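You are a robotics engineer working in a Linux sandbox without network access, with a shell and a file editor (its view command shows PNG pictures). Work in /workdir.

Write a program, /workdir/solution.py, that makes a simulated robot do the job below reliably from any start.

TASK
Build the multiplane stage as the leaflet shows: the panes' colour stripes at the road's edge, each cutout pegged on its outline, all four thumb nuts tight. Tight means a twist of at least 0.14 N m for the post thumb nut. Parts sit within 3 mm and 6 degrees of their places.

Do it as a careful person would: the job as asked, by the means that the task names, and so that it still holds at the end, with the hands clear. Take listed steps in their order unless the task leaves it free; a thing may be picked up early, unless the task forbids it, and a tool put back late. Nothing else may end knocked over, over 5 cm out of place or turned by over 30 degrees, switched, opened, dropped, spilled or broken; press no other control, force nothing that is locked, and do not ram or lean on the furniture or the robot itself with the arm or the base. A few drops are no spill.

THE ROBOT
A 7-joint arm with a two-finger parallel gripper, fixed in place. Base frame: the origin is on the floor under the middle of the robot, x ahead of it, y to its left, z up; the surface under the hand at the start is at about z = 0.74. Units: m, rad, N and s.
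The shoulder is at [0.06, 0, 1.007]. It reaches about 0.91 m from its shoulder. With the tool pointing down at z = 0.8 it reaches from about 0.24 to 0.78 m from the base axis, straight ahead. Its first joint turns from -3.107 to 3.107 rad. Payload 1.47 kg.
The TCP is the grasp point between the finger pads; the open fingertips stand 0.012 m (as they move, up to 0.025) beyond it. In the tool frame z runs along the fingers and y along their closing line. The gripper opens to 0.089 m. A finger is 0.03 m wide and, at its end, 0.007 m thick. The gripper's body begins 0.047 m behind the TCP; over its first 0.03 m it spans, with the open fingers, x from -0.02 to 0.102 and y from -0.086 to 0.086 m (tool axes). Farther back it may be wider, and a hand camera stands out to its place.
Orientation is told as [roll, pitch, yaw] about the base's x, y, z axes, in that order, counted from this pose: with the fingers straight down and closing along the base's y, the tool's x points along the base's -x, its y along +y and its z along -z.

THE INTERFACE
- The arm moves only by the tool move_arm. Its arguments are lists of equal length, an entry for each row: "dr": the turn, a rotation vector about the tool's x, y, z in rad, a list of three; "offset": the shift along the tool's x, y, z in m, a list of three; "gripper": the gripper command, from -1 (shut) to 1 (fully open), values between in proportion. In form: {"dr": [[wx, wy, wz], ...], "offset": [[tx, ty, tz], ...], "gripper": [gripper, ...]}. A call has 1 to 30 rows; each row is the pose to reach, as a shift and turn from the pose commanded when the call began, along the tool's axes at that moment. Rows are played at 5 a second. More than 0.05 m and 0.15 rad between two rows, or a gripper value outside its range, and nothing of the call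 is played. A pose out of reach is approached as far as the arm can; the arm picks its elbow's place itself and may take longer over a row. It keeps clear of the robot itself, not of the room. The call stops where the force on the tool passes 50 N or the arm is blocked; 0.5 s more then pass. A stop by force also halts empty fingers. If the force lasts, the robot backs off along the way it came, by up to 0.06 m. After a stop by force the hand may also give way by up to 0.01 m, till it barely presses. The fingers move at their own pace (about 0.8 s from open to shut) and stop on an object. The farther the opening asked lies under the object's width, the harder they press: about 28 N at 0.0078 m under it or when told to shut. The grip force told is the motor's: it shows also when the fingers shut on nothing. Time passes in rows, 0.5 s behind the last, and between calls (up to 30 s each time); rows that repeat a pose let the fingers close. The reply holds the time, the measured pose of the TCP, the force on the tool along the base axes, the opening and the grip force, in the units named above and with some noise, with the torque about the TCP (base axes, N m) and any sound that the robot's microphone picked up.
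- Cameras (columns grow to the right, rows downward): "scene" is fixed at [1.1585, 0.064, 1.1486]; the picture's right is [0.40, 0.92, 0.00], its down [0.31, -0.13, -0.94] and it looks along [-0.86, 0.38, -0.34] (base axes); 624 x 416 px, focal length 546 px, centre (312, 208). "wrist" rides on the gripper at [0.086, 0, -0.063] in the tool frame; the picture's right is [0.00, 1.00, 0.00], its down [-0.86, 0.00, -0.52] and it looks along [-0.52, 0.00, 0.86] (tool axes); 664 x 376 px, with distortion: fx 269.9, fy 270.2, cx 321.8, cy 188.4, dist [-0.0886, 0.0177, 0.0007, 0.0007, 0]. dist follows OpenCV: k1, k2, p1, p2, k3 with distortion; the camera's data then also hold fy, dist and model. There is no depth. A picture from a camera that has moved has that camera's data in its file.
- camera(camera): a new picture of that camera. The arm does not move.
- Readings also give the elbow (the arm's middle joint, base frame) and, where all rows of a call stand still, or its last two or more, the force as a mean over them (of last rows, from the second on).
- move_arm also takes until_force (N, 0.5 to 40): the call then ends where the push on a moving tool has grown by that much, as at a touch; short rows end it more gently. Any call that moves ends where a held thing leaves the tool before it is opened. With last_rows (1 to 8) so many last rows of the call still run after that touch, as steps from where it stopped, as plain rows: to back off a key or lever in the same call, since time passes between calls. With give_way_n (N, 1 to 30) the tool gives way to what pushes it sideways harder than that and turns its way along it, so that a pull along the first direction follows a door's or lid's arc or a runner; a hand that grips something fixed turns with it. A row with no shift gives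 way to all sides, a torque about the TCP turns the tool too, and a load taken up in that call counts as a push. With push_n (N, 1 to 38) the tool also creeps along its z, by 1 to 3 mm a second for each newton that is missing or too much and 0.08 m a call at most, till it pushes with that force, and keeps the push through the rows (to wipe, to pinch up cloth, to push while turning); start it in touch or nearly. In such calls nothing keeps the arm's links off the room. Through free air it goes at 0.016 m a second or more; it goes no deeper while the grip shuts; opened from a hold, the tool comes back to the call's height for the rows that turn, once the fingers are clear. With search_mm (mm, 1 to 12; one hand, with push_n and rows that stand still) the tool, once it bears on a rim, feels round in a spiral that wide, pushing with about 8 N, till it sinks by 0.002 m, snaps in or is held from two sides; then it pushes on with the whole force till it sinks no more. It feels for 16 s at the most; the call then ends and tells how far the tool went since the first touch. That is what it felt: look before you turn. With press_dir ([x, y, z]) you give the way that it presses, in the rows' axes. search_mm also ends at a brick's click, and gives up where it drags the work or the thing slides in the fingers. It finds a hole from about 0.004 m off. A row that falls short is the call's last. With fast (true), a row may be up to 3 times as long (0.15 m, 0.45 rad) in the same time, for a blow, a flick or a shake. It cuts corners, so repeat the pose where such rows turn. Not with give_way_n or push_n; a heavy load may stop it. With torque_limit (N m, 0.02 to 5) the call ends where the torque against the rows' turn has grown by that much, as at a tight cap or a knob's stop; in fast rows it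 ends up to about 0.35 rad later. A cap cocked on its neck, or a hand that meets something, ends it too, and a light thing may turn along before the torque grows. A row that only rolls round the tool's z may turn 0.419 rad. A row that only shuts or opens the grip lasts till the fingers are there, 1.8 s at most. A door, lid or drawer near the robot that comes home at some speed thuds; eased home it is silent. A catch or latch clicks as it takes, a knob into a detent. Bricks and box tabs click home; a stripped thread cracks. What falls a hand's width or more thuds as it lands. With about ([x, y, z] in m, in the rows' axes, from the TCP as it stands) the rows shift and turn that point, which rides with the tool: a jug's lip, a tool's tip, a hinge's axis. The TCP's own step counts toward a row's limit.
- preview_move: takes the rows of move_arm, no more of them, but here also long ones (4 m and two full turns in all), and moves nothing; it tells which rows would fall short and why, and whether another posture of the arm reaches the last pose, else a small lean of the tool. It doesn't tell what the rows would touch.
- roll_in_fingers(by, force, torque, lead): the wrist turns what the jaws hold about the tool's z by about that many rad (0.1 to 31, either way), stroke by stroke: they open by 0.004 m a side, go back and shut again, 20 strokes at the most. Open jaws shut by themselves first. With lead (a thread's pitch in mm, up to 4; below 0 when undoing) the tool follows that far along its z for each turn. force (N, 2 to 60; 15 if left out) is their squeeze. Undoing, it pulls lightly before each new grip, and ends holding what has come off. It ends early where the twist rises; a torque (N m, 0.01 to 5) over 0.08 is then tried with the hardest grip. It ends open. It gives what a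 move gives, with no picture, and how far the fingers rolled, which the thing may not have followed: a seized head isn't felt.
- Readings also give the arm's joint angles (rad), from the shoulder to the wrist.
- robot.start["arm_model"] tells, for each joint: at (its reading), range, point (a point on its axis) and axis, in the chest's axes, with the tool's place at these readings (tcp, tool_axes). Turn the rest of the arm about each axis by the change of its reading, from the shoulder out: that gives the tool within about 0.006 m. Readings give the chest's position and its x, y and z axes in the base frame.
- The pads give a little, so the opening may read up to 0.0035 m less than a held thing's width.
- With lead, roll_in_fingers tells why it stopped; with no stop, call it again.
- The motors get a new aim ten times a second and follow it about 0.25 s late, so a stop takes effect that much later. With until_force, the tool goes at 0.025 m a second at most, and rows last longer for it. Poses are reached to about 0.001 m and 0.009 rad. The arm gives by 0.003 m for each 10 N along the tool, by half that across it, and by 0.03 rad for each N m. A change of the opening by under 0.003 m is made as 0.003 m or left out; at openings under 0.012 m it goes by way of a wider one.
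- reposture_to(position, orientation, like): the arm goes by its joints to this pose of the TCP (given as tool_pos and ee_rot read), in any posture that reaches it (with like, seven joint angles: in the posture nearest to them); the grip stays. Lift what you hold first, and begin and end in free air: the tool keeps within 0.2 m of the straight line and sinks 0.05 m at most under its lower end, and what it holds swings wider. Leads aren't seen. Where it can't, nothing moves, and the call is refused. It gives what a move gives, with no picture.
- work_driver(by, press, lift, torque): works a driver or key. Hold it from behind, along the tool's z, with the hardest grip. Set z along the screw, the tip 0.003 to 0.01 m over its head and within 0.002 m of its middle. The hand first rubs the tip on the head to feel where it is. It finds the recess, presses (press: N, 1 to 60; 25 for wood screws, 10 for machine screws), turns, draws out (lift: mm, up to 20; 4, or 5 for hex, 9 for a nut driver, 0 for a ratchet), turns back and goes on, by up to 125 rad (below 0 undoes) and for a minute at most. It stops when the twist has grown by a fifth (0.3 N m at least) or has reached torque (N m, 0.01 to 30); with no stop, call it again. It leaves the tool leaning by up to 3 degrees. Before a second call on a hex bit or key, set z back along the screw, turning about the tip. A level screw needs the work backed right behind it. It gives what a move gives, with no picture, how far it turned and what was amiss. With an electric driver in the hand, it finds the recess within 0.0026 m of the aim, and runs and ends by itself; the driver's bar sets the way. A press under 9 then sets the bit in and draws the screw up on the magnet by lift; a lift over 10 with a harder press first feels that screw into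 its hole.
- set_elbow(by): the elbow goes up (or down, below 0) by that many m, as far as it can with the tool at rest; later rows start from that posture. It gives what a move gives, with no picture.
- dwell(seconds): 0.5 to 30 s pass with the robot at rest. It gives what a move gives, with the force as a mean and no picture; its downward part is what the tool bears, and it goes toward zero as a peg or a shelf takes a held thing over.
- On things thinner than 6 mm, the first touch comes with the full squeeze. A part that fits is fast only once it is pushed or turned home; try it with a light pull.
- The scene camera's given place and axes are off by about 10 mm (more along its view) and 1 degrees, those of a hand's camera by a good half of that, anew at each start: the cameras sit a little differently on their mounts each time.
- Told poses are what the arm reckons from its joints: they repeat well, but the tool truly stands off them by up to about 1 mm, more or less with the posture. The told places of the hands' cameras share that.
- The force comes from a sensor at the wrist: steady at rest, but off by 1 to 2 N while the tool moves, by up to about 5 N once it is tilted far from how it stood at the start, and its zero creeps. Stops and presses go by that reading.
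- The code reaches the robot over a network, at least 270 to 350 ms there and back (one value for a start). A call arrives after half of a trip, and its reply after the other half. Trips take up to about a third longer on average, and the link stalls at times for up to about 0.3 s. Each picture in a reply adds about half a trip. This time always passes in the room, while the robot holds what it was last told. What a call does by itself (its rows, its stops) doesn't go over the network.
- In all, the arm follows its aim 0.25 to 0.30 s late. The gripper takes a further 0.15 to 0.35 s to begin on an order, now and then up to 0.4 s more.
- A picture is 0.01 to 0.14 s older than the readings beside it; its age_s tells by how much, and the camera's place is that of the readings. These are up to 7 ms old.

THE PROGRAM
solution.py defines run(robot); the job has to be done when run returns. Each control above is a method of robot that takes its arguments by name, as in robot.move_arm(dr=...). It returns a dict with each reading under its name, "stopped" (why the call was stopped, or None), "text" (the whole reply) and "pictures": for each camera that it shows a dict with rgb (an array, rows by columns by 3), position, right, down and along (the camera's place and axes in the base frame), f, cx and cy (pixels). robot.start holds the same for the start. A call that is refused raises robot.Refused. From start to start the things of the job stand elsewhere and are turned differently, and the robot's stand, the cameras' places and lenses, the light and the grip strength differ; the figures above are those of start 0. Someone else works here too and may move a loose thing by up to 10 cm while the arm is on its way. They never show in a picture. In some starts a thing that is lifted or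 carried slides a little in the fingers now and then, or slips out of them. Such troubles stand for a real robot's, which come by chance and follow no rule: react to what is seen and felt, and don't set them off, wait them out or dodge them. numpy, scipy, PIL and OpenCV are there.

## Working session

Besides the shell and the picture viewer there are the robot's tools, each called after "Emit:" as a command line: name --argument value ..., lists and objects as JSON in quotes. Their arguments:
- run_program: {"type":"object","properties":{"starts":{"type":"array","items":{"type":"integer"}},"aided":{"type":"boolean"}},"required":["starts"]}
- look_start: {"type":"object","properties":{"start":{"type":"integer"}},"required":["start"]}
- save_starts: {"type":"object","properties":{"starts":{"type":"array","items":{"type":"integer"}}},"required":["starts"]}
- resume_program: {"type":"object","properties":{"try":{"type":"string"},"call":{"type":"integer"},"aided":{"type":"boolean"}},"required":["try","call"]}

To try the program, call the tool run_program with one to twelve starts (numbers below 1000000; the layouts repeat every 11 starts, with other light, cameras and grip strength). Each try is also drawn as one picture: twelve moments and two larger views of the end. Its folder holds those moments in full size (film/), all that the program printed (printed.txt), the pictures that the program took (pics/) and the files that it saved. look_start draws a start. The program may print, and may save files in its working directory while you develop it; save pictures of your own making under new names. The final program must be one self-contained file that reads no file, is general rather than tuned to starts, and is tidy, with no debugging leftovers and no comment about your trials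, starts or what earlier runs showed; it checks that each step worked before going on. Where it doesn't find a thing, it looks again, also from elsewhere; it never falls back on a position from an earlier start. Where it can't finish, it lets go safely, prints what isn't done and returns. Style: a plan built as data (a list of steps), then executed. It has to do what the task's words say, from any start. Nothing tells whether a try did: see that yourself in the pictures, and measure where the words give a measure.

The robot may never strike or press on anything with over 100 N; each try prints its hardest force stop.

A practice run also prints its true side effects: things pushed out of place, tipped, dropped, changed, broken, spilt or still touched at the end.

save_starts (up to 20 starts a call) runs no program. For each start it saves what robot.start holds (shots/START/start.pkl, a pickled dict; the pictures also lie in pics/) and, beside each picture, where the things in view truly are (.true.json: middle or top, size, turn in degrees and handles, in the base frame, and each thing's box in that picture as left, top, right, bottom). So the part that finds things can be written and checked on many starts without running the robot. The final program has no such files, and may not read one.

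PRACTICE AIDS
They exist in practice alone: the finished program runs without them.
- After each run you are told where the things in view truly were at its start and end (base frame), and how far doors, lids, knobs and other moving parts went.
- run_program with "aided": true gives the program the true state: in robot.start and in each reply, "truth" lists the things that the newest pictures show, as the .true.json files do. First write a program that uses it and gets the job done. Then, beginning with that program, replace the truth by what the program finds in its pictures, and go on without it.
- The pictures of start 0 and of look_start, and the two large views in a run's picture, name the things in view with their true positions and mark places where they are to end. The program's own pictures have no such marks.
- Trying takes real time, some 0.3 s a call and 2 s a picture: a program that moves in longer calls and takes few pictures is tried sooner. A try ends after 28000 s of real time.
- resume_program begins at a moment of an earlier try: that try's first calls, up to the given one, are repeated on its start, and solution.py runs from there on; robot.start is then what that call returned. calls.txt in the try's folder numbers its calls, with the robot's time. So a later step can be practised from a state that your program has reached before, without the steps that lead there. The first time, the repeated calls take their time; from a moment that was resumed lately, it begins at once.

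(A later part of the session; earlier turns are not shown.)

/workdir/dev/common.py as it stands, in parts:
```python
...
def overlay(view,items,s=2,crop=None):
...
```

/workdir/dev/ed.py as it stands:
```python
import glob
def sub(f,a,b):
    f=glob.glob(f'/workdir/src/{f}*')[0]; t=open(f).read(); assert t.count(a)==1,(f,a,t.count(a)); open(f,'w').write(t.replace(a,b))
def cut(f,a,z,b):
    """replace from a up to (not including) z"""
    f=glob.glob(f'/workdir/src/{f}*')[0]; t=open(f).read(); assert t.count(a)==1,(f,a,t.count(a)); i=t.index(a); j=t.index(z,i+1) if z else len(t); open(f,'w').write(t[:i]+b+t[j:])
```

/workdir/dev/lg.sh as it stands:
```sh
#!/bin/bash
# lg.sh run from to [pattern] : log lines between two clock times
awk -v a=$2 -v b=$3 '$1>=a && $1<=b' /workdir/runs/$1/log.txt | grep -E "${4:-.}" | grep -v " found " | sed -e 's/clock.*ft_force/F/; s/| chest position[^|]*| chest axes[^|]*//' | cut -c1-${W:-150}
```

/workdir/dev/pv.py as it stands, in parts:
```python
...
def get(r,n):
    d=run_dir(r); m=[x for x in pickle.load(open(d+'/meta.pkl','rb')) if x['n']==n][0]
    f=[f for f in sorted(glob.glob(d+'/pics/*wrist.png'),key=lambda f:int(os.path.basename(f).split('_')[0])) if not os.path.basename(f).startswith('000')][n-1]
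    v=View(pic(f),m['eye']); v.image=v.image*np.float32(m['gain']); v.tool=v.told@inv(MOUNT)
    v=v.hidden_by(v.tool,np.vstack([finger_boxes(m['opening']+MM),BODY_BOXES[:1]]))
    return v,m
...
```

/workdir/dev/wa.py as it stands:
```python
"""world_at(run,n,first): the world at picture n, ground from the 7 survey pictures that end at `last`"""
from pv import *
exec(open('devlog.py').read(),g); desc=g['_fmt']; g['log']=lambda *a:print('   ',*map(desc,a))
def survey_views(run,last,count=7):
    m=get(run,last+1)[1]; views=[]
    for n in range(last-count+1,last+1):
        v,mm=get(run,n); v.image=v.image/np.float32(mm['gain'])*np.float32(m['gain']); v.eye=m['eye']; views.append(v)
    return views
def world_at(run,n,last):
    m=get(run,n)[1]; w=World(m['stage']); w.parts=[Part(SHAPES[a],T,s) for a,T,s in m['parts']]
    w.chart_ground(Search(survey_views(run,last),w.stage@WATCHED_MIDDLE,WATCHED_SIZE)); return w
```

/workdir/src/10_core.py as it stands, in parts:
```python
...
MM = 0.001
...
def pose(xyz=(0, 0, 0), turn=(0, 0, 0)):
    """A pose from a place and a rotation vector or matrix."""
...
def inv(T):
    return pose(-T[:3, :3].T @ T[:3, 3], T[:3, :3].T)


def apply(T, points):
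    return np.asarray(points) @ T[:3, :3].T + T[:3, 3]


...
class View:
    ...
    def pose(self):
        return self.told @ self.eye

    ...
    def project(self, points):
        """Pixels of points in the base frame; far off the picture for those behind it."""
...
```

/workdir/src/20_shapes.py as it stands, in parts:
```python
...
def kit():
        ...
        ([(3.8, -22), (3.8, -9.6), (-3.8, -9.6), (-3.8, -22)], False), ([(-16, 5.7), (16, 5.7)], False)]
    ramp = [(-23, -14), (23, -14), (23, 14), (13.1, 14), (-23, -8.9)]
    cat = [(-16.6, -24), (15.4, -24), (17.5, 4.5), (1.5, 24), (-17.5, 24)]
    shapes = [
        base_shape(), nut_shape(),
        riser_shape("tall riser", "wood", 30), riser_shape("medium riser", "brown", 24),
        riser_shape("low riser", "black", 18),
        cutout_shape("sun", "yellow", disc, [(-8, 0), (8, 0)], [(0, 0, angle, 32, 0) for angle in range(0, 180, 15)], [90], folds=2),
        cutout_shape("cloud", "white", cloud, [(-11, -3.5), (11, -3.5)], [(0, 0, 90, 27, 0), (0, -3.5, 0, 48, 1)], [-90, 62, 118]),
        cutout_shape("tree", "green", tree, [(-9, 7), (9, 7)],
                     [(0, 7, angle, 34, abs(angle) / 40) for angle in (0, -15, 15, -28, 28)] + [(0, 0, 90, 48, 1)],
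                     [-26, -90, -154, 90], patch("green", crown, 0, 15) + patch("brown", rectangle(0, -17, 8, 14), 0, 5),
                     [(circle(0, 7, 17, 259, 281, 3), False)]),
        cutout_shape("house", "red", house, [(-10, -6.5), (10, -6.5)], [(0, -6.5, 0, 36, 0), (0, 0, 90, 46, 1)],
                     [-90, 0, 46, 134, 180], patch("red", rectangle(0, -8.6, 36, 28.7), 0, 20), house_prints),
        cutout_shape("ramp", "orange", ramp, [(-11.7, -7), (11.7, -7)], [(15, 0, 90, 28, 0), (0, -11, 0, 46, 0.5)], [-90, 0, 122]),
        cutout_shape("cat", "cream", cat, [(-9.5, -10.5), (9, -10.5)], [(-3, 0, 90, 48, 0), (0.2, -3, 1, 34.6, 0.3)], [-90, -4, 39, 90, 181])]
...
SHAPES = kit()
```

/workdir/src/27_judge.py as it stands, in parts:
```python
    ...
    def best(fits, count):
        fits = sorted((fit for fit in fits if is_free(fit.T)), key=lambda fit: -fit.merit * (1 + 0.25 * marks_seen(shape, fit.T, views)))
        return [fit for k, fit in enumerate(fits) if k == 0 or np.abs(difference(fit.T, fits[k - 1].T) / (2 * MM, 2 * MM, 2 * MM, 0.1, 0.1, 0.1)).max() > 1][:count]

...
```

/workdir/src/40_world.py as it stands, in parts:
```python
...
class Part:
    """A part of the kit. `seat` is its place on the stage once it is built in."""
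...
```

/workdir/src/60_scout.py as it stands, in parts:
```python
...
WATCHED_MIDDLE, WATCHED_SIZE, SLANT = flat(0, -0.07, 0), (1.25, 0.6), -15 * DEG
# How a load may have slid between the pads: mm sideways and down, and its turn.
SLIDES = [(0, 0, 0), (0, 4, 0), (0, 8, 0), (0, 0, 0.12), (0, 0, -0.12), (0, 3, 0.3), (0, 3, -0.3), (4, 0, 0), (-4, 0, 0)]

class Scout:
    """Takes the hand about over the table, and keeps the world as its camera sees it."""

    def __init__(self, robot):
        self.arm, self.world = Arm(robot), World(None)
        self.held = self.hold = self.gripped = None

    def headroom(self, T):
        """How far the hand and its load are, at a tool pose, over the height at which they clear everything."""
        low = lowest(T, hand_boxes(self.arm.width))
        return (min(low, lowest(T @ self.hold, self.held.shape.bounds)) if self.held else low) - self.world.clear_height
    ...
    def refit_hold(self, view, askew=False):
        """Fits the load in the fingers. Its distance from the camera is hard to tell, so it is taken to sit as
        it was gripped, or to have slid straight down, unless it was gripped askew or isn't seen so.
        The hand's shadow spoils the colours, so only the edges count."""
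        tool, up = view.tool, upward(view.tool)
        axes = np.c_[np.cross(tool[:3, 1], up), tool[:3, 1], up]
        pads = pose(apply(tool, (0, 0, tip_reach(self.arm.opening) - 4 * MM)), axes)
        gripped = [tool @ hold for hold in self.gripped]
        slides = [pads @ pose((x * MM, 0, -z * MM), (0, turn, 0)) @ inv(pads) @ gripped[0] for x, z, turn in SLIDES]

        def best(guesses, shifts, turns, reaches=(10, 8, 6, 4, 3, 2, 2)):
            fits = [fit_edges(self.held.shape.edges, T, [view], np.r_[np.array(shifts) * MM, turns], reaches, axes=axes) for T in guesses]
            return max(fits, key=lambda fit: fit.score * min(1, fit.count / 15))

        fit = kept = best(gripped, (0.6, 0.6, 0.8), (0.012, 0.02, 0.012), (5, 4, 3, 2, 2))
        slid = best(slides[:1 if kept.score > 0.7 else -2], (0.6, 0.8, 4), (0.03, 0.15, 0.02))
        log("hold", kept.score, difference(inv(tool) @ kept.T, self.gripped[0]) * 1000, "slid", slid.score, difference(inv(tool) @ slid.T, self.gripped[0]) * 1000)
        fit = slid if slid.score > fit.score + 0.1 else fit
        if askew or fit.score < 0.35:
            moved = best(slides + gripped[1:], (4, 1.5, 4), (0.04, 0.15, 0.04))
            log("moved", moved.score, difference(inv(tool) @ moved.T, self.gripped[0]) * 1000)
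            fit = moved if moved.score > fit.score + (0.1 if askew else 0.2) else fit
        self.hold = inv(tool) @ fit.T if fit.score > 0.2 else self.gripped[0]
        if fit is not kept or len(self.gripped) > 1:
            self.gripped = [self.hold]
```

```bash
cd /workdir/dev; grep -n "TROUBLE" ../runs/027_start108/log.txt | cut -c1-100; t=$(grep "TROUBLE the cloud was not" ../runs/027_start108/log.txt | awk '{print $1}'); W=150 ./lg.sh 027_start108 $((t-40)) 1750 "TROUBLE|TAKE|PUT DOWN|INSPECT|STEP|missing|gripped|gone|entered|home|INSERT|moved|seated" | head -80
```

```text
109: 451 p55 TROUBLE the tall riser slipped out of the fingers
192: 871 p98 TROUBLE the sun slipped out of the fingers
204: 978 p110 TROUBLE the cloud was not gripped as meant
228:1176 p129 TROUBLE the sun was not gripped as meant
330:1464 p162 TROUBLE the cloud would not go into its seat
407:1646 p184 TROUBLE the cloud would not go into its seat
 974 p110 gripped 0 0.048 [-0.6 -0.1 0.4 0.9 -3.7 4.5]
 978 p110 TROUBLE the cloud was not gripped as meant
1048 p120 INSPECT cloud 0.841 0.904 0 <-43.0 -172.8 2.5 y-131.5 t19.8>
1048 p120 missing []
1048 p120 TAKE thumb nut <-46.2 -116.9 3.3 y130.3 t0.0> g0,0/119 f0 l0 d10 sh8
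1081 p122 gripped 0.0204 0.0203 [0.3 0.1 0.2 -0.0 2.6 0.0]
1084 p123 PUT DOWN <189.6 -56.5 3.2 y-165.0 t0.0>
1126 p127 INSPECT thumb nut 0.643 0.785 0 <189.8 -56.3 3.2 y-0.3 t2.3>
1126 p127 STEP sun(36,32) 12
1126 p127 TAKE sun <145.5 20.3 3.6 y178.6 t21.8> g0,0/105 f0 l10 d8 lev1
1172 p129 gripped 0.0127 0.032 [-0.4 -0.2 0.3 -3.1 -1.8 -0.2]
1176 p129 TROUBLE the sun was not gripped as meant
1243 p139 INSPECT sun 0.783 0.877 0.98 <143.4 29.8 5.8 y-178.6 t89.1>
1243 p139 missing []
1243 p139 STEP sun(36,32) 12
1243 p139 TAKE sun <143.4 29.8 6.1 y-166.4 t89.1> g0,0/1015 f1 l30 d5 gap7 sh-10
1289 p141 gripped 0.032 0.032 [-0.4 -0.9 1.1 -0.5 2.7 -0.7]
1292 p142 PUT DOWN <324.4 -152.8 7.7 y-180.0 t55.0>
1338 p146 INSPECT sun 0.827 0.92 0 <323.3 -177.1 3.4 y30.2 t21.6>
1338 p146 STEP sun(36,32) 1.46
1338 p146 TAKE sun <323.3 -177.1 3.4 y-12.8 t21.6> g0,0/165 f1 l10 d6
1359 p148 gripped 0.032 0.032 [0.8 0.2 -0.8 -0.4 2.2 -0.3]
1362 p149 INSERT sun(36,32) 0.954
1375 p150 entered -6.87
1375 p150 home [0.3 0.3 -0.9 1.3 1.1 5.4]
1380 p151 seated? sun 0.671 0.855 [1.1 1.9 -0.3 0.8 -0.2 -0.0]
1380 p151 STEP cloud(-29,31) 4.93
1380 p151 TAKE cloud <-43.2 -172.5 2.5 y-131.6 t19.2> g0,-3/0 f0 l0 d6 gap7
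1395 p153 gripped 0.048 0.048 [-0.1 -0.0 0.1 -0.7 -3.0 -1.4]
1398 p154 INSERT cloud(-29,31) 2.09
1406 p155 moved 0.399 [-1.6 0.3 2.9 -3.2 20.7 5.7]
1413 p155 entered -0.386
1421 p156 entered 0.202
1422 p157 moved 0.418 [0.6 0.4 -0.4 -1.3 -27.3 -0.6]
1428 p157 entered 1.06
1429 p158 moved 0.45 [1.9 0.3 -2.0 3.9 -29.7 2.3]
1436 p158 entered 0.575
1443 p159 entered 1.11
1444 p160 moved 0.364 [0.2 0.1 0.2 -6.7 40.0 0.4]
1450 p160 entered 1.14
1451 p161 moved 0.366 [0.2 0.1 0.1 -10.6 35.0 4.7]
1457 p161 entered 1.55
1458 p162 moved 0.398 [-0.4 -0.0 9.2 5.0 76.3 -1.2]
1463 p162 entered 1.47
1464 p162 TROUBLE the cloud would not go into its seat
1464 p162 PUT DOWN <179.9 -176.5 2.7 y-90.0 t21.0>
1513 p166 INSPECT cloud 0.844 0.906 0 <180.2 -178.1 2.7 y-101.6 t20.1>
1545 p173 missing []
1545 p173 STEP cloud(-29,31) 3.04
1545 p173 TAKE cloud <180.0 -178.1 2.9 y-101.6 t19.9> g0,-3/0 f0 l0 d6
1582 p175 gripped 0.048 0.048 [-0.2 0.1 0.5 1.0 -5.8 1.0]
1586 p176 INSERT cloud(-29,31) 2.35
1592 p177 moved 0.399 [-0.8 0.5 1.4 -12.5 6.5 6.2]
1599 p177 entered 0.596
1600 p178 moved 0.426 [1.7 0.5 -2.0 -1.3 -32.8 1.2]
1607 p178 entered 1.12
1608 p179 moved 0.432 [1.6 0.5 -1.9 0.3 -33.7 1.7]
1616 p179 entered 1.34
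1617 p180 moved 0.429 [1.7 0.5 -2.1 5.9 -45.2 1.0]
1623 p180 entered 1.59
1624 p181 moved 0.432 [1.9 0.5 -2.6 7.2 -56.0 -5.9]
1624 p182 moved 0.433 [0.1 -0.9 2.5 1.8 -395.5 2.6]
1631 p182 entered 0.997
1638 p183 entered 1.15
1639 p184 moved 0.348 [0.1 0.2 0.2 -7.1 31.8 5.7]
1645 p184 entered 1.08
1646 p184 TROUBLE the cloud would not go into its seat
1646 p184 PUT DOWN <179.7 -143.2 2.7 y-90.0 t21.0>
1699 p188 INSPECT cloud 0.845 0.915 0 <180.6 -143.6 2.6 y-102.6 t20.1>
1732 p195 missing []
1732 p195 STEP cloud(-29,31) 3.03
1732 p195 TAKE cloud <181.1 -143.8 2.7 y-102.3 t19.9> g0,-3/0 f0 l0 d6
```

```bash
cd /workdir/dev; grep -n "force" ../runs/027_start114/log.txt | grep -v "grasp_force\|lower" | cut -c1-250 | head; grep -n -i "passed 50\|over 50\|50 N\|blocked" ../runs/027_start114/calls.txt | cut -c1-300 | head -5; grep -n "TROUBLE" ../runs/027_start114/log.txt | cut -c1-100; head -c 600 ../runs/027_start114/calls.txt
```

```text
91: 438 p48 TROUBLE the thumb nut isn't where it was set down
119: 671 p73 TROUBLE the tall riser slipped out of the fingers
148: 853 p90 TROUBLE the tall riser slipped out of the fingers
172:1044 p108 TROUBLE the tall riser lies otherwise than it seemed
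181:1087 p111 TROUBLE the tall riser slipped out of the fingers
439:1830 p200 TROUBLE the thumb nut slipped out of the fingers
523:2294 p228 TROUBLE the thumb nut slipped out of the fingers
547:2445 p248 TROUBLE the thumb nut slipped out of the fingers
585:2745 p264 TROUBLE the thumb nut lies otherwise than it seemed
593:2775 p266 TROUBLE the thumb nut was not gripped as meant
1 0.2 s camera
2 2.8 s move_arm
3 7.6 s move_arm
4 8.8 s move_arm
5 11.8 s reposture_to
6 13.2 s move_arm
7 13.6 s camera
8 17.7 s move_arm
9 18.1 s camera
10 21.1 s move_arm
11 21.5 s camera
12 25.3 s move_arm
13 25.8 s camera
14 28.9 s move_arm
15 29.3 s camera
16 33.5 s move_arm
17 34.0 s camera
18 36.7 s move_arm
19 37.1 s camera
20 40.0 s move_arm
21 40.4 s camera
22 42.9 s move_arm
23 43.2 s camera
24 45.7 s move_arm
25 46.1 s camera
26 48.6 s move_arm
27 50.6 s move_arm
28 53.0 s reposture_to
29 54.4 s move_arm
30 54.8 s camera
31 57.9 s move_arm
32 58.2 s camera
33 91.3 s move_arm
34 9
```

```bash
cd /workdir/dev; export OMP_NUM_THREADS=1; W=150 ./lg.sh 027_start108 1395 1430 "hold|moved|lower|stage|pane"; W=150 ./lg.sh 027_start108 1732 1800 "hold|moved|entered|TAKE|seated"; python pv.py tcp 027_start108:154 027_start108:155 027_start108:157 027_start108:177; cp ../tmp/a.png ../tmp/b.png; python pv.py raw 027_start108:154 027_start108:157; python - <<'EOF'
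import cv2,numpy as np
a=cv2.imread('/workdir/tmp/a.png'); b=cv2.imread('/workdir/tmp/b.png'); cv2.imwrite('/workdir/tmp/a.png',np.vstack([b,a]))
EOF
```

```text
1398 p154 hold 0.606 [0.1 -0.3 0.4 -1.0 1.8 0.5] slid 0.637 [-0.2 -0.4 0.7 -1.3 7.4 1.2]
1406 p155 hold 0.344 [0.2 0.3 0.3 -0.4 -2.2 0.1] slid 0.361 [-0.7 0.2 2.0 -2.2 48.5 1.4]
1406 p155 moved 0.399 [-1.6 0.3 2.9 -3.2 20.7 5.7]
1406 p155 stage 0.788 99.2 [0.1 -0.1 -0.0 0.0 0.0 1.2]
1406 p155 pane 0.561 [0.1 0.0 0.1 -0.2 -0.3 -1.5]
1411 p155 lower True 5.83 [-0.1 -1.0 0.7] [0.14, -0.03, -0.01]
1413 p155 lower True 5.83 [-0.3 -1.1 1.0] [0.14, -0.05, -0.01]
1414 p156 hold 0.377 [0.2 0.3 0.3 0.1 -4.9 -0.2] slid 0.389 [0.2 0.3 -0.2 3.3 -53.0 -1.1]
1414 p156 stage 0.781 123 [-0.1 -0.2 -0.0 -0.0 0.0 -0.2]
1414 p156 pane 0.534 [0.3 -0.0 0.0 0.1 -0.4 -1.6]
1419 p156 lower True 7.86 [-0.5 -1.3 1.0] [0.15, -0.07, 0.0]
1421 p156 lower True 7.86 [-0.3 -1.0 0.9] [0.14, -0.06, 0.0]
1422 p157 hold 0.334 [0.2 0.2 0.1 0.4 -11.6 -0.4] slid 0.401 [0.1 0.3 0.2 -2.0 -36.6 0.8]
1422 p157 moved 0.418 [0.6 0.4 -0.4 -1.3 -27.3 -0.6]
1422 p157 stage 0.808 126 [0.1 0.3 -0.1 -0.0 0.0 -0.4]
1422 p157 pane 0.548 [0.3 0.0 0.0 0.1 -0.4 -0.5]
1426 p157 lower True 8.09 [-0.3 -1.3 0.9] [0.16, -0.05, -0.02]
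1428 p157 lower True 8.09 [-0.2 -1.1 1.0] [0.14, -0.03, -0.02]
1429 p158 hold 0.336 [0.2 0.3 0.3 -0.4 -3.5 0.2] slid 0.402 [0.0 0.4 -0.0 -0.3 -57.4 -0.2]
1429 p158 moved 0.45 [1.9 0.3 -2.0 3.9 -29.7 2.3]
1429 p158 stage 0.822 126 [0.0 -0.4 0.0 -0.0 0.0 -0.2]
1429 p158 pane 0.568 [0.3 -0.1 0.1 -0.1 -0.3 -0.0]
1732 p195 TAKE cloud <181.1 -143.8 2.7 y-102.3 t19.9> g0,-3/0 f0 l0 d6
1774 p198 hold 0.686 [0.1 -0.2 0.5 1.0 4.9 -0.4] slid 0.719 [-0.1 -0.3 0.6 4.0 12.4 -0.2]
1781 p199 hold 0.644 [-0.1 -0.2 0.4 -1.4 8.2 0.4] slid 0.721 [-0.7 -0.3 1.2 3.9 11.4 -0.3]
1788 p199 entered -6.55
1793 p200 seated? cloud 0.737 0.81 [0.8 1.3 -0.2 0.8 -0.3 1.5]
1793 p200 TAKE medium riser <128.9 -155.8 14.1 y4.5 t0.0> g0,0/0 f0 l0 d9
```

View /workdir/tmp/a.png

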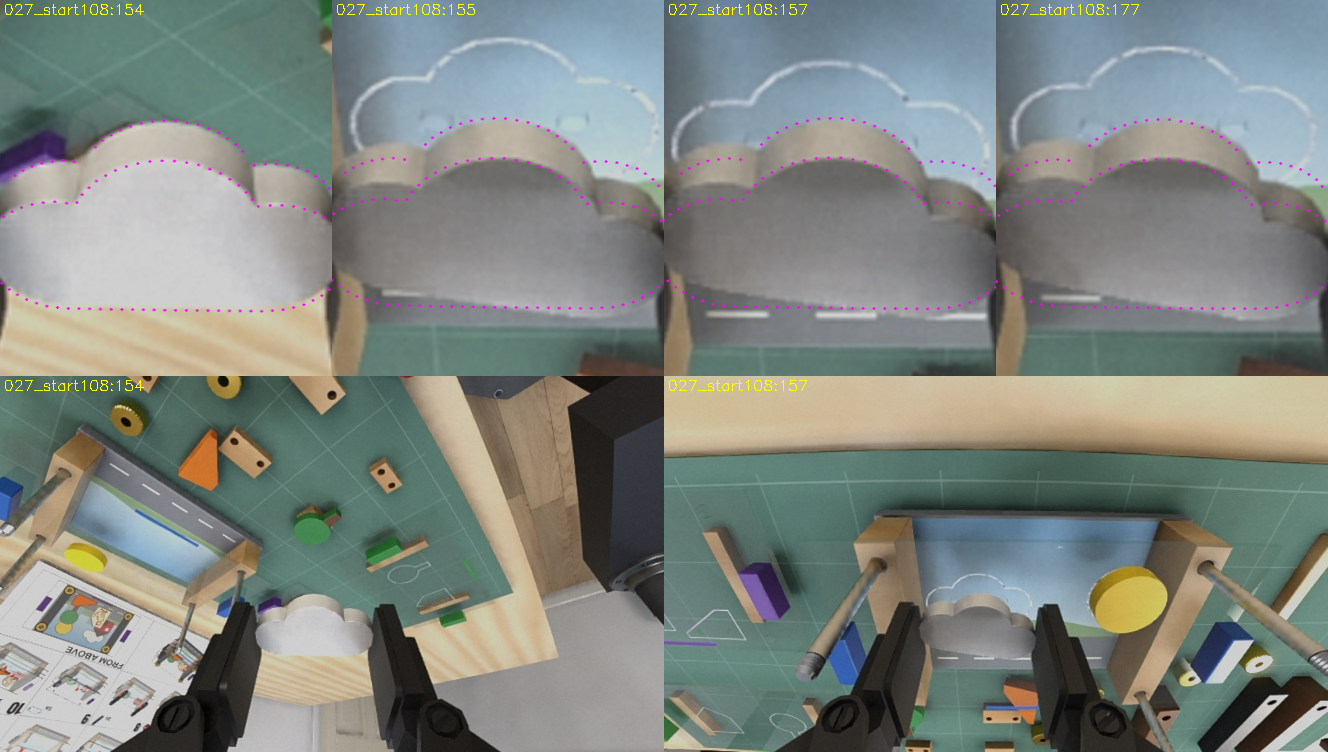

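```bash
cd /workdir/dev; export OMP_NUM_THREADS=1; cat > e_tmp.py <<'EOF'
from ed import *
cut('60','# How a load may have slid between','\n\nclass Scout','''# How a load may have slid between the pads: mm sideways and down, then its turn in their plane and about the way up.
SLIDES = [(0, 0, 0, 0), (0, 4, 0, 0), (0, 8, 0, 0), (0, 0, 0.12, 0), (0, 0, -0.12, 0), (0, 3, 0.3, 0), (0, 3, -0.3, 0)]
STRAYS = [(4, 0, 0, 0), (-4, 0, 0, 0), (0, 0, 0, 0.14), (0, 0, 0, -0.14)]
''')
sub('60','''        slides = [pads @ pose((x * MM, 0, -z * MM), (0, turn, 0)) @ inv(pads) @ gripped[0] for x, z, turn in SLIDES]
''','''        slides, strays = ([pads @ pose((x * MM, 0, -z * MM), (0, *turn)) @ inv(pads) @ gripped[0] for x, z, *turn in moves]
                          for moves in (SLIDES, STRAYS))
''')
sub('60','''        slid = best(slides[:1 if kept.score > 0.7 else -2], ''','''        slid = best(slides[:1] if kept.score > 0.7 else slides, ''')
sub('60','''        if askew or fit.score < 0.35:
            moved = best(slides + gripped[1:], (4, 1.5, 4), (0.04, 0.15, 0.04))''','''        if askew or fit.score < 0.5:
            moved = best(slides + strays + gripped[1:], (4, 1.5, 4), (0.04, 0.15, 0.06))''')
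EOF
python e_tmp.py; cat > t_hold3.py <<'EOF'
from wa import *
import types
ims=[]
for x in sys.argv[1:]:
    r,n=x.split(':'); v,m=get(r,int(n)); s=Scout.__new__(Scout); s.arm=types.SimpleNamespace(opening=m['opening'])
    s.held=Part(SHAPES[m['held']],None); s.hold=m['hold']; s.gripped=[m['hold']]; print(x,m['held']); s.refit_hold(v)
    im=overlay(v,[(s.held.shape.edges,v.tool@s.hold)],3); c=(v.project(apply(v.tool,[(0,0,.028)]))[0]*3).astype(int); ims.append(cv2.copyMakeBorder(im,300,300,300,300,0)[c[1]+150:c[1]+426,c[0]+134:c[0]+466].copy())
cv2.imwrite('/workdir/tmp/a.png',np.hstack(ims[:4]))
EOF
python t_hold3.py 027_start108:155 027_start108:156 027_start108:157 027_start108:177; echo; grep -hE " hold " ../runs/027_start*/log.txt | awk '{k=$4; for(i=1;i<=NF;i++) if($i=="slid") s=$(i+1); m=(s>k+0.1)?s:k; h[int(m*10)]++} END{for(i=0;i<10;i++) print i/10,h[i]+0}' | tr '\n' ';'
```

```text
027_start108:155 cloud
    hold 0.276 [-0.1 0.4 -0.0 0.2 -0.2 0.3] slid 0.336 [-0.6 0.5 1.2 -3.0 55.7 0.9]
    moved 0.76 [-1.2 0.6 1.3 -7.3 -2.0 180.1]
027_start108:156 cloud
    hold 0.393 [-0.1 0.2 -0.2 0.1 -3.0 -0.3] slid 0.412 [0.2 0.2 -0.9 4.9 -43.7 -1.7]
    moved 0.734 [-1.2 0.1 1.3 -6.8 2.2 183.3]
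027_start108:157 cloud
    hold 0.377 [-0.1 0.2 -0.3 0.6 -9.1 -0.6] slid 0.419 [-0.2 0.2 -0.3 0.9 -22.6 -0.6]
    moved 0.74 [-1.2 0.1 1.3 -8.8 3.0 183.0]
027_start108:177 cloud
    hold 0.245 [0.0 0.4 0.1 0.1 0.5 0.1] slid 0.317 [-0.1 0.5 0.5 -2.7 26.2 1.3]
    moved 0.745 [-1.5 0.7 1.9 -22.0 -4.9 218.7]

0 0;0.1 0;0.2 3;0.3 23;0.4 12;0.5 125;0.6 278;0.7 177;0.8 28;0.9 1;
```

View /workdir/tmp/a.png

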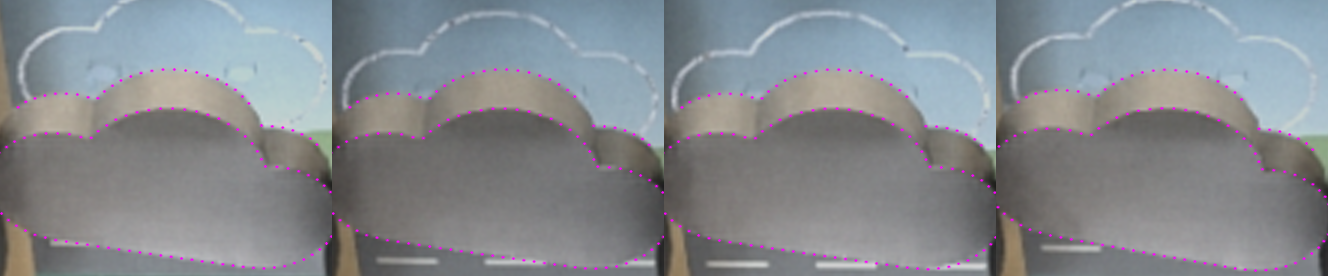

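```bash
cd /workdir/dev; export OMP_NUM_THREADS=1; python - <<'EOF'
from ed import *
sub('20','[(0, 0, 90, 27, 0), (0, -3.5, 0, 48, 1)]','[(0, 0, 90, 27, 0), (0, -3.5, 0, 48, 2.5)]')
EOF
L=$(for r in ../runs/027_start*; do grep -hE " hold " $r/log.txt | awk -v r=$(basename $r) '{k=$4; for(i=1;i<=NF;i++) if($i=="slid") s=$(i+1); m=(s>k+0.1)?s:k; if(m<0.5) print r":"substr($2,2)}'; done | grep -v "108:1[5-8]"); python t_hold3.py $L | cut -c1-120 | awk '/^027/{printf "\n%s",$0} /hold/{printf " kept %s",$2; for(i=1;i<=NF;i++) if($i=="slid") printf " slid %s",$(i+1)} /moved/{printf "%s",$0}'; echo; W=200 ./lg.sh 027_start114 2440 2900 "TROUBLE|TAKE|PUT DOWN|INSPECT|STEP|missing|gripped|gone|off aim|approach" | head -30; grep -h "off aim" ../runs/027_start114/log.txt | cut -c1-100 | head
```

```text
027_start103:142 low riser kept 0.238 slid 0.276    moved 0.411 [-2.7 0.5 1.5 -0.5 -24.6 -2.2]
027_start104:114 low riser kept 0.251 slid 0.268    moved 0.639 [1.0 1.5 2.5 -52.6 -45.2 56.6]
027_start105:126 low riser kept 0.285 slid 0.348    moved 0.432 [-1.8 -0.4 2.5 -3.4 8.9 0.4]
027_start105:127 low riser kept 0.348 slid 0.345    moved 0.432 [-1.6 -0.3 1.8 -2.2 0.8 2.7]
027_start106:64 tall riser kept 0.307 slid 0.465    moved 0.653 [-4.2 0.5 2.6 -2.2 73.0 8.5]
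027_start110:77 medium riser kept 0.51 slid 0.571
027_start111:113 low riser kept 0.497 slid 0.515    moved 0.572 [-1.7 0.1 1.5 -3.0 -10.1 -3.6]
027_start112:30 thumb nut kept 0.39 slid 0.438    moved 0.455 [-2.3 0.0 1.6 0.3 43.7 1.0]
027_start112:115 low riser kept 0.37 slid 0.397    moved 0.54 [-3.1 0.2 2.0 -2.4 -7.8 -5.6]
027_start112:116 low riser kept 0.427 slid 0.459    moved 0.588 [-3.4 0.1 1.7 -2.8 -22.9 -6.9]
027_start112:117 low riser kept 0.399 slid 0.44    moved 0.571 [-3.5 0.2 1.7 -3.9 -21.6 -6.7]
027_start113:55 thumb nut kept 0.322 slid 0.433    moved 0.449 [0.2 0.2 -0.2 18.8 65.9 -137.9]
027_start113:100 medium riser kept 0.478 slid 0.494    moved 0.542 [-1.1 0.2 0.9 -0.1 -10.2 -1.6]
027_start114:67 thumb nut kept 0.324 slid 0.415    moved 0.417 [-0.3 0.2 0.9 -2.8 -77.7 -0.3]
027_start114:146 cloud kept 0.472 slid 0.549    moved 0.719 [-1.8 0.1 3.1 5.0 -20.4 -4.1]
027_start114:181 low riser kept 0.284 slid 0.363    moved 0.48 [-3.4 -0.0 3.3 2.6 -8.3 5.8]
027_start114:182 low riser kept 0.424 slid 0.44    moved 0.592 [-3.3 -0.1 2.3 4.1 -15.7 2.1]
027_start114:286 thumb nut kept 0.373 slid 0.431    moved 0.436 [-0.2 0.1 -0.8 -1.1 -77.9 -5.3]
027_start114:292 thumb nut kept 0.494 slid 0.55    moved 0.556 [0.4 0.3 -0.2 -0.8 -59.3 1.9]
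2445 p248 TROUBLE the thumb nut slipped out of the fingers
2447 p248 off aim [0.7 -0.1 -4.9 2.5 -1.1 -3.7] , 0.8967] | ee_rot: [-0.002, 0.004, 3.14] | ft_force: [1.4, 0.2, 2.3] | ft_torque: [-0.01, 0.21, 0.02] | opening: 0.0 | grasp_force: 18.4 | joint angles
2500 p258 INSPECT thumb nut 0.549 0.693 0 <-73.3 48.2 98.9 y13.3 t2.2>
2528 p261 INSPECT thumb nut 0.579 0.713 0 <-73.2 47.9 99.3 y89.1 t1.5>
2528 p261 missing []
2711 p263 STEP thumb nut(74,-48) 12
2711 p263 TAKE thumb nut <-82.2 -183.9 -3.1 y-171.2 t145.8> g0,0/1015 f1 l15 d3 sh-10
2745 p264 TROUBLE the thumb nut lies otherwise than it seemed
2745 p264 STEP thumb nut(74,-48) 12
2745 p264 TAKE thumb nut <-83.2 -177.3 8.9 y8.4 t30.2> g0,0/29 f0 l10 d10
2772 p266 gripped 0.0148 0.0203 [0.3 -0.5 0.4 0.1 4.1 5.0]
2775 p266 TROUBLE the thumb nut was not gripped as meant
2848 p276 INSPECT thumb nut 0.402 0.525 0.773 <-82.4 -183.4 -5.2 y90.8 t152.5>
2873 p279 INSPECT thumb nut 0.195 0.316 0 <0.5 -132.0 -2.4 y-39.3 t75.8>
2896 p282 INSPECT thumb nut 0.266 0.355 0 <-76.7 -179.5 1.6 y-91.5 t91.9>
2896 p282 missing []
2896 p282 STEP thumb nut(74,-48) 12
2896 p282 TAKE thumb nut <-82.4 -183.4 -4.2 y178.6 t152.5> g0,0/1000 f1 l40 d5 sh-12
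2447 p248 off aim [0.7 -0.1 -4.9 2.5 -1.1 -3.7] , 0.8967] | ee_rot: [-0.002, 0.004, 3.14] | ft_force
3194 p300 off aim [0.5 -0.3 0.0 -0.8 -1.6 -993.0] 0.02] | opening: 0.0 | grasp_force: 21.3 | joint a
```

```bash
cd /workdir/dev; grep -E " p14[3-8] " ../runs/027_start114/log.txt | grep -v "lower\|stage\| pane " | cut -c1-140; grep -E " p1(79|8[0-3]) " ../runs/027_start114/log.txt | grep -v "lower\|stage\| pane " | cut -c1-140;  W=220 ./lg.sh 027_start114 2896 3400 "TROUBLE|TAKE|PUT DOWN|INSPECT|STEP|gripped|off aim|approach|put down|pulled|tightened" | head -30; ls ../runs/027_start114
```

```text
1387 p143 seated? sun 0.834 0.884 [0.1 0.2 -0.0 -0.2 0.1 -0.1]
1387 p143 STEP cloud(-29,31) 3.04
1387 p143 TAKE cloud <166.6 -94.0 2.9 y90.1 t19.4> g0,-3/0 f0 l0 d6
1393 p144 refit cloud 0.935 0.938 0.94 [0.4 1.3 0.2 -9.8 -0.4 -0.0] tilt 20
1395 p145 refit cloud 0.771 0.869 0.808 [-0.2 -0.0 -0.4 -18.1 -1.5 -0.0] tilt 21
1403 p145 gripped 0.048 0.048 [0.4 0.0 0.4 -5.5 -2.7 1.7]
1406 p146 hold 0.471 [0.5 -0.1 1.0 -0.1 8.2 0.1] slid 0.545 [1.4 0.0 4.0 5.3 -330.8 -4.2]
1406 p146 INSERT cloud(-29,31) 1.36
1413 p147 hold 0.43 [0.3 0.1 0.5 0.2 -0.9 -1.0] slid 0.591 [-0.6 -0.0 2.0 2.9 9.6 -0.6]
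1415 p147 settled 0.568
1418 p147 entered -6.3
1419 p147 home [0.4 -0.7 -0.4 -3.3 -4.1 -0.4]
1425 p148 seated? cloud 0.833 0.848 [0.3 1.4 -0.2 0.5 -0.1 -1.4]
1425 p148 STEP medium riser(74,0) 1.51
1425 p148 TAKE medium riser <141.3 -211.1 15.0 y162.4 t0.0> g0,0/0 f1 l0 d9
1660 p179 refit low riser 0.705 0.671 0.67 [0.4 -0.1 -0.4 -0.9 -16.2 -3.2] tilt 0.931
1662 p180 refit low riser 0.632 0.64 0.615 [-0.2 0.1 -0.6 -1.1 -10.5 -2.3] tilt 0.606
1669 p180 gripped 0.0179 0.018 [0.5 -0.9 0.2 -2.0 0.2 0.7]
1673 p181 hold 0.322 [0.2 0.2 0.6 -0.4 7.4 2.8] slid 0.361 [-0.0 0.1 1.3 -1.4 12.9 4.3]
1673 p181 moved 0.485 [-3.2 -0.2 3.5 1.1 -9.6 4.5]
1673 p181 INSERT low riser(-74,0) 0.0849
1679 p182 hold 0.405 [0.2 0.1 0.7 -0.2 5.2 0.7] slid 0.462 [0.0 -0.1 4.4 0.8 -45.7 0.6]
1681 p182 settled 0.101
1685 p182 entered -6.87
1691 p182 home [0.2 -0.1 1.2 -3.1 0.8 1.1]
1696 p183 seated? low riser 0.694 0.697 [0.5 -0.4 0.1 0.2 -0.1 2.8]
1696 p183 STEP purple pane(0,0) 0.664
2896 p282 INSPECT thumb nut 0.266 0.355 0 <-76.7 -179.5 1.6 y-91.5 t91.9>
2896 p282 STEP thumb nut(74,-48) 12
2896 p282 TAKE thumb nut <-82.4 -183.4 -4.2 y178.6 t152.5> g0,0/1000 f1 l40 d5 sh-12
2945 p284 gripped 0.0207 0.0203 [0.5 -0.7 0.2 1.3 2.5 -4.6]
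2949 p285 PUT DOWN <138.3 -122.4 0.6 y90.0 t105.9>
2963 p286 put down at -0.422
2992 p289 INSPECT thumb nut 0.433 0.481 0.961 <139.6 -119.2 -1.1 y88.8 t91.9>
2992 p289 STEP thumb nut(74,-48) 12
2992 p289 TAKE thumb nut <139.6 -119.2 0.9 y88.6 t89.9> g0,0/1000 f0 l0 d5 sh-10
3015 p291 gripped 0.0191 0.0203 [0.1 -0.7 -0.1 2.7 2.0 -0.5]
3019 p292 PUT DOWN <156.9 -74.4 5.3 y90.0 t23.9>
3033 p293 put down at -0.916
3062 p296 INSPECT thumb nut 0.49 0.651 0 <163.9 -74.5 2.4 y99.1 t3.7>
3062 p296 STEP thumb nut(74,-48) 0.187
3062 p296 TAKE thumb nut <163.9 -74.5 3.9 y99.1 t0.1> g0,0/14 f1 l0 d7
3082 p298 gripped 0.0207 0.0203 [0.9 -0.2 0.0 6.1 -0.8 0.8]
3104 p300 pulled 3.75 True 0.296 [0.5 0.0 2.0]
3194 p300 off aim [0.5 -0.3 0.0 -0.8 -1.6 -993.0] 0.02] | opening: 0.0 | grasp_force: 21.3 | joint angles: [0.002, 0.417, -0.152, 1.761, 0.07, 0.969, -1.114] | elbow: [0.226, -0.0081, 1.2541] | joints allow a turn about 
3210 p300    tightened 3.0 of 3.0 q7 1.86 [-1.0 -0.9 -0.8] F [0.9 0.1 3.0] M [1.0 12.0 1.0] 31.6 0.2 None
3236 p300    tightened 1.8 of 3.0 q7 1.2 [-0.4 -0.4 0.3] F [0.5 0.0 2.9] M [2.0 7.0 2.0] 29.6 0.1 the twist at the wrist rose to the torque asked for
3251 p300    tightened 0.4 of 0.4 q7 -1.37 [-0.1 0.3 -0.3] F [0.4 0.3 3.0] M [-2.0 4.0 2.0] 31.6 0.1 None
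3273 p300    tightened 0.4 of 0.4 q7 -1.35 [-0.3 0.2 2.0] F [0.4 0.1 3.2] M [-1.0 4.0 3.0] 31.6 0.1 None
3294 p300    tightened 0.3 of 3.0 q7 -0.707 [0.4 0.2 0.4] F [0.5 0.3 3.3] M [-2.0 5.0 2.0] 30.8 0 the twist at the wrist rose to the torque asked for
3314 p300    tightened 0.1 of 0.4 q7 -1.4 [-0.5 -0.4 -0.1] F [0.6 0.1 3.2] M [1.0 6.0 3.0] 31.6 0 the twist at the wrist rose to the torque asked for
calls.txt
film
film.png
log.txt
meta.pkl
pics
printed.txt
solution.py
truth.pkl
```

```bash
cd /workdir/dev; cat ../runs/027_start114/printed.txt | cut -c1-200 | head; W=200 ./lg.sh 027_start114 2425 2450;  awk '/lower/{f=$0; gsub(/[\[\]]/," ",f); split(f,a," "); if (a[8]>12||a[8]<-12||a[7]>12||a[7]<-12||a[6]>12||a[6]<-12) print}' ../runs/027_start114/log.txt | cut -c1-150; grep -E "shut|rolled" ../runs/027_start114/log.txt | grep -v None | cut -c1-260
```

```text
The stage is built and its four nuts are tight.
t 3319 cpu 734 troubles ["the thumb nut isn't where it was set down", 'the tall riser slipped out of the fingers', 'the tall riser slipped out of the fingers', 'the tall riser lies otherwise than it s
2429 p246 gripped 0.0199 0.0203 [0.4 0.2 0.5 -1.5 -4.2 2.9]
2433 p247 hold 0.548 [-0.2 0.0 -0.3 0.3 0.7 0.0] slid 0.614 [-0.1 0.0 -0.7 0.8 63.0 0.3]
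2433 p247 INSERT thumb nut(-74,48) 0.0109
2439 p248 hold 0.575 [-0.2 0.0 -0.3 -0.2 0.7 0.1] slid 0.638 [-0.1 0.1 -0.7 -2.0 64.6 0.2]
2439 p248 stage 0.507 145 [-0.0 -0.0 0.0 -0.0 0.0 -1.9]
2444 p248 settled 0.175
2445 p248 lower True 12.5 [1.2 0.3 3.9] [-0.05, 0.19, 0.03]
2445 p248 TROUBLE the thumb nut slipped out of the fingers
2447 p248 off aim [0.7 -0.1 -4.9 2.5 -1.1 -3.7] , 0.8967] | ee_rot: [-0.002, 0.004, 3.14] | ft_force: [1.4, 0.2, 2.3] | ft_torque: [-0.01, 0.21, 0.02] | opening: 0.0 | grasp_force: 18.4 | joint angles
3194 p300    rolled 30.9 q7 -1.11 [0.5 -0.3 1.9] F [0.5 0.1 3.7] M [-2.0 10.0 2.0] 0 21.3 stopped in row 3: the held thing left the tool; the commanded pose is now the measured one
3259 p300    shut q7 -1.01 [-0.1 -0.1 2.3] F [0.8 0.4 3.9] M [-4.0 6.0 3.0] 0 21.4 stopped in row 2: the held thing left the tool; the commanded pose is now the measured one
```

```bash
cd /workdir/dev; t=$(grep "TROUBLE the thumb nut would not" ../runs/027_start103/log.txt | awk '{print $1}'); W=150 ./lg.sh 027_start103 $((t-190)) $((t+190)) "TROUBLE|TAKE|PUT DOWN|INSPECT|STEP|gripped|gone|nut at|pulled|INSERT|moved|seated|hold|stage|approach|SCREW" | head -64
```

```text
1770 p181 INSPECT thumb nut 0.59 0.774 0 <37.4 -128.8 2.6 y84.7 t1.9>
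1770 p181 STEP thumb nut(-74,48) 2.52
1770 p181 TAKE thumb nut <37.4 -128.8 3.0 y84.7 t0.0> g0,0/29 f1 l0 d7 gap7
1790 p183 gripped 0.0205 0.0203 [1.0 -0.4 0.2 1.8 1.8 -1.8]
1793 p184 hold 0.779 [-0.1 0.4 -0.1 -0.3 1.9 -0.0] slid 0.784 [-0.0 0.4 -0.1 -1.6 11.3 0.1]
1793 p184 INSERT thumb nut(-74,48) 0.0112
1798 p185 hold 0.716 [-0.1 0.3 -0.1 -0.1 2.6 0.0] slid 0.743 [-0.0 0.3 -0.2 -0.2 20.5 0.1]
1798 p185 stage 0.572 141 [-0.6 0.1 0.0 -0.0 0.0 -0.5]
1804 p185 nut at 7.84
1808 p185 pulled 2.02 False 5.22 [-0.9 1.6 -0.1]
1812 p186 hold 0.119 [0.0 -0.1 0.1 0.1 0.0 -0.0] slid 0.528 [0.0 0.3 3.7 4.0 44.7 -0.1]
1812 p186 stage 0.568 144 [0.2 0.1 0.0 -0.0 0.0 -0.4]
1820 p186 nut at 3.75
1825 p186 pulled 2.03 False 4.82 [-0.2 1.3 -0.2]
1829 p187 hold 0.59 [-0.0 -0.0 -0.1 0.8 0.1 -0.1] slid 0.597 [0.0 -0.0 -0.1 5.1 3.0 -0.3]
1829 p187 stage 0.511 154 [-0.3 0.2 0.0 -0.0 0.0 -0.2]
1836 p187 nut at 4.42
1841 p187 pulled 2.04 False 4.92 [-0.4 1.3 -0.2]
1845 p188 hold 0.59 [-0.0 -0.0 -0.1 0.5 -0.6 -0.1] slid 0.594 [0.0 -0.0 -0.1 2.8 -2.9 -0.3]
1845 p188 stage 0.529 153 [-0.2 -0.2 0.0 -0.0 0.0 -0.5]
1853 p188 nut at 3.45
1857 p188 pulled 2.05 False 5.23 [-0.7 1.7 -0.2]
1862 p189 hold 0.583 [-0.0 -0.0 -0.1 0.6 -0.8 -0.0] slid 0.588 [-0.1 -0.0 -0.0 3.4 -6.6 -0.1]
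1862 p189 stage 0.545 155 [0.3 0.1 0.0 0.0 0.1 0.1]
1871 p189 nut at 3.78
1875 p189 pulled 2.07 False 4.73 [-0.7 1.1 -0.3]
1879 p190 hold 0.578 [-0.0 -0.1 -0.1 0.5 -2.1 -0.1] slid 0.588 [0.0 -0.1 -0.1 2.8 -13.1 -0.3]
1879 p190 stage 0.502 152 [-0.2 -0.2 0.0 -0.0 0.0 -0.1]
1886 p190 nut at 3.85
1890 p190 pulled 2.07 False 4.53 [-0.6 1.3 -0.5]
1894 p191 hold 0.586 [-0.0 -0.1 -0.1 0.5 -2.5 -0.1] slid 0.6 [0.0 -0.1 -0.1 2.5 -18.0 -0.2]
1894 p191 stage 0.566 155 [0.3 0.2 -0.0 0.0 0.0 0.4]
1901 p191 nut at 3.23
1905 p191 pulled 2.08 False 4.93 [-0.4 1.4 -0.5]
1910 p192 hold 0.571 [-0.0 -0.0 -0.1 0.4 -3.7 -0.1] slid 0.596 [0.0 -0.1 -0.2 1.6 -21.0 -0.3]
1910 p192 stage 0.593 152 [-0.1 0.2 0.0 0.0 0.0 -0.1]
1918 p192 nut at 3.58
1922 p192 pulled 2.09 False 4.03 [-0.2 1.3 -0.5]
1926 p192 TROUBLE the thumb nut would not go into its seat
1926 p192 PUT DOWN <34.3 -158.2 2.8 y90.0 t0.0>
1935 p193 hold 0.637 [0.0 -0.0 -0.1 0.2 -3.8 -0.1] slid 0.694 [0.0 -0.0 -0.2 2.5 -32.3 -0.3]
1971 p196 INSPECT thumb nut 0.474 0.706 0 <36.8 -155.5 2.5 y87.4 t2.5>
1999 p203 STEP thumb nut(-74,48) 0.0651
1999 p203 TAKE thumb nut <36.2 -155.4 2.8 y87.3 t0.0> g0,0/150 f1 l0 d7
2025 p205 gripped 0.0208 0.0203 [0.3 -0.2 0.2 0.1 -2.5 -2.3]
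2028 p206 hold 0.669 [-0.1 0.3 -0.2 -0.0 1.2 0.0] slid 0.692 [-0.0 0.3 -0.4 0.3 17.2 -0.0]
2028 p206 INSERT thumb nut(-74,48) 0.0112
2033 p207 hold 0.721 [-0.1 0.3 -0.2 -0.1 -0.1 0.0] slid 0.728 [0.0 0.3 -0.4 -0.8 3.9 0.1]
2033 p207 stage 0.532 149 [0.4 0.2 -0.0 0.0 -0.0 -0.9]
2039 p207 nut at 4.63
2045 p207 pulled 2.34 True -0.0265 [-1.2 1.3 -1.3]
2045 p207 SCREW 4.23 -13 180 180
```

```bash
cd /workdir/dev; export OMP_NUM_THREADS=1; python - <<'EOF'
from wa import *
ims=[]
for n in (185,186,187,192,207):
    v,m=get('027_start103',n); m2=get('027_start103',n+1)[1] if n in(186,) else m
    im=overlay(v,[(SHAPES['thumb nut'].edges,v.tool@m2['hold'])],5); c=(v.project(apply(v.tool,[(0,0,.028)]))[0]*5).astype(int); ims.append(im[c[1]-170:c[1]+130,c[0]-133:c[0]+133].copy())
cv2.imwrite('/workdir/tmp/a.png',np.hstack(ims))
EOF
W=150 ./lg.sh 027_start103 1798 1842 "lower|settled"; grep -h "nut at\|pulled" ../runs/027_start*/log.txt ../runs/022_start*/log.txt | awk '/nut at/{a=$5} /pulled/{printf "%.1f/%.1f%s ",a,$4,($5=="True"?"":"X")}'
```

```text
1800 p185 settled 0.327
1802 p185 lower True 7.84 [-0.8 1.3 0.5] [-0.23, -0.04, 0.04]
1804 p185 lower True 7.84 [-0.8 1.5 0.4] [-0.23, -0.02, 0.03]
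1816 p186 settled 0.326
1819 p186 lower True 3.36 [-0.5 1.8 0.4] [-0.28, 0.0, 0.02]
1820 p186 lower True 3.36 [-0.6 1.9 0.3] [-0.29, -0.02, 0.02]
1832 p187 settled 0.401
1835 p187 lower True 4.85 [-1.0 1.5 0.3] [-0.24, -0.06, 0.02]
1836 p187 lower True 4.85 [-1.0 1.5 0.4] [-0.23, -0.09, 0.02]
5.8/2.4 4.4/2.4 7.8/2.0X 3.8/2.0X 4.4/2.0X 3.5/2.0X 3.8/2.1X 3.9/2.1X 3.2/2.1X 3.6/2.1X 4.6/2.3 4.5/3.6 6.3/2.1 5.8/2.1 5.5/2.2 6.2/1.0 5.9/2.3 7.0/2.1 5.2/2.2 5.9/1.1 5.5/2.5 5.8/2.4 5.9/2.2 6.4/1.2 5.1/2.1 6.8/2.4 5.6/2.3 5.7/1.4 6.6/2.0 9.3/2.0 6.4/2.2 5.7/2.3 5.3/2.4 7.5/2.5X 5.2/2.5X 5.9/2.5X 4.8/2.5X 5.5/2.4X 3.6/2.4 5.4/2.2 5.0/1.0 7.2/2.1 6.3/2.3 6.5/2.4 6.8/2.4 5.9/2.5 6.4/4.7 5.8/2.2 5.9/1.2 5.4/2.1 5.7/2.5 5.2/2.2 5.1/1.1 6.7/2.2 5.4/2.5 8.5/3.8 5.6/2.3 5.8/-0.1X 7.0/-0.0X 6.2/-0.0X 6.0/-0.1X 5.5/-0.0 4.5/2.2 6.4/4.2 6.4/2.1 4.8/2.3 7.2/2.4X 6.3/2.4 5.6/2.4 6.1/2.5 6.5/2.2 7.8/2.2X 5.5/2.2X 4.6/2.2 5.5/2.1 6.1/2.2 6.4/2.3 5.0/1.1 6.5/2.2 6.6/2.1 5.7/2.3 5.1/1.1 8.4/2.3X 4.9/2.2X 4.9/2.3X 4.6/2.3 6.1/2.4 7.0/2.2 6.4/1.2 5.7/2.3 5.0/2.3 6.3/2.3 5.7/1.6 5.2/2.1 8.4/1.7X 6.1/2.4 5.3/1.1 6.0/2.4 5.3/2.1 5.2/2.3 5.5/1.1 6.4/2.5 5.4/2.7 5.0/2.2 
```

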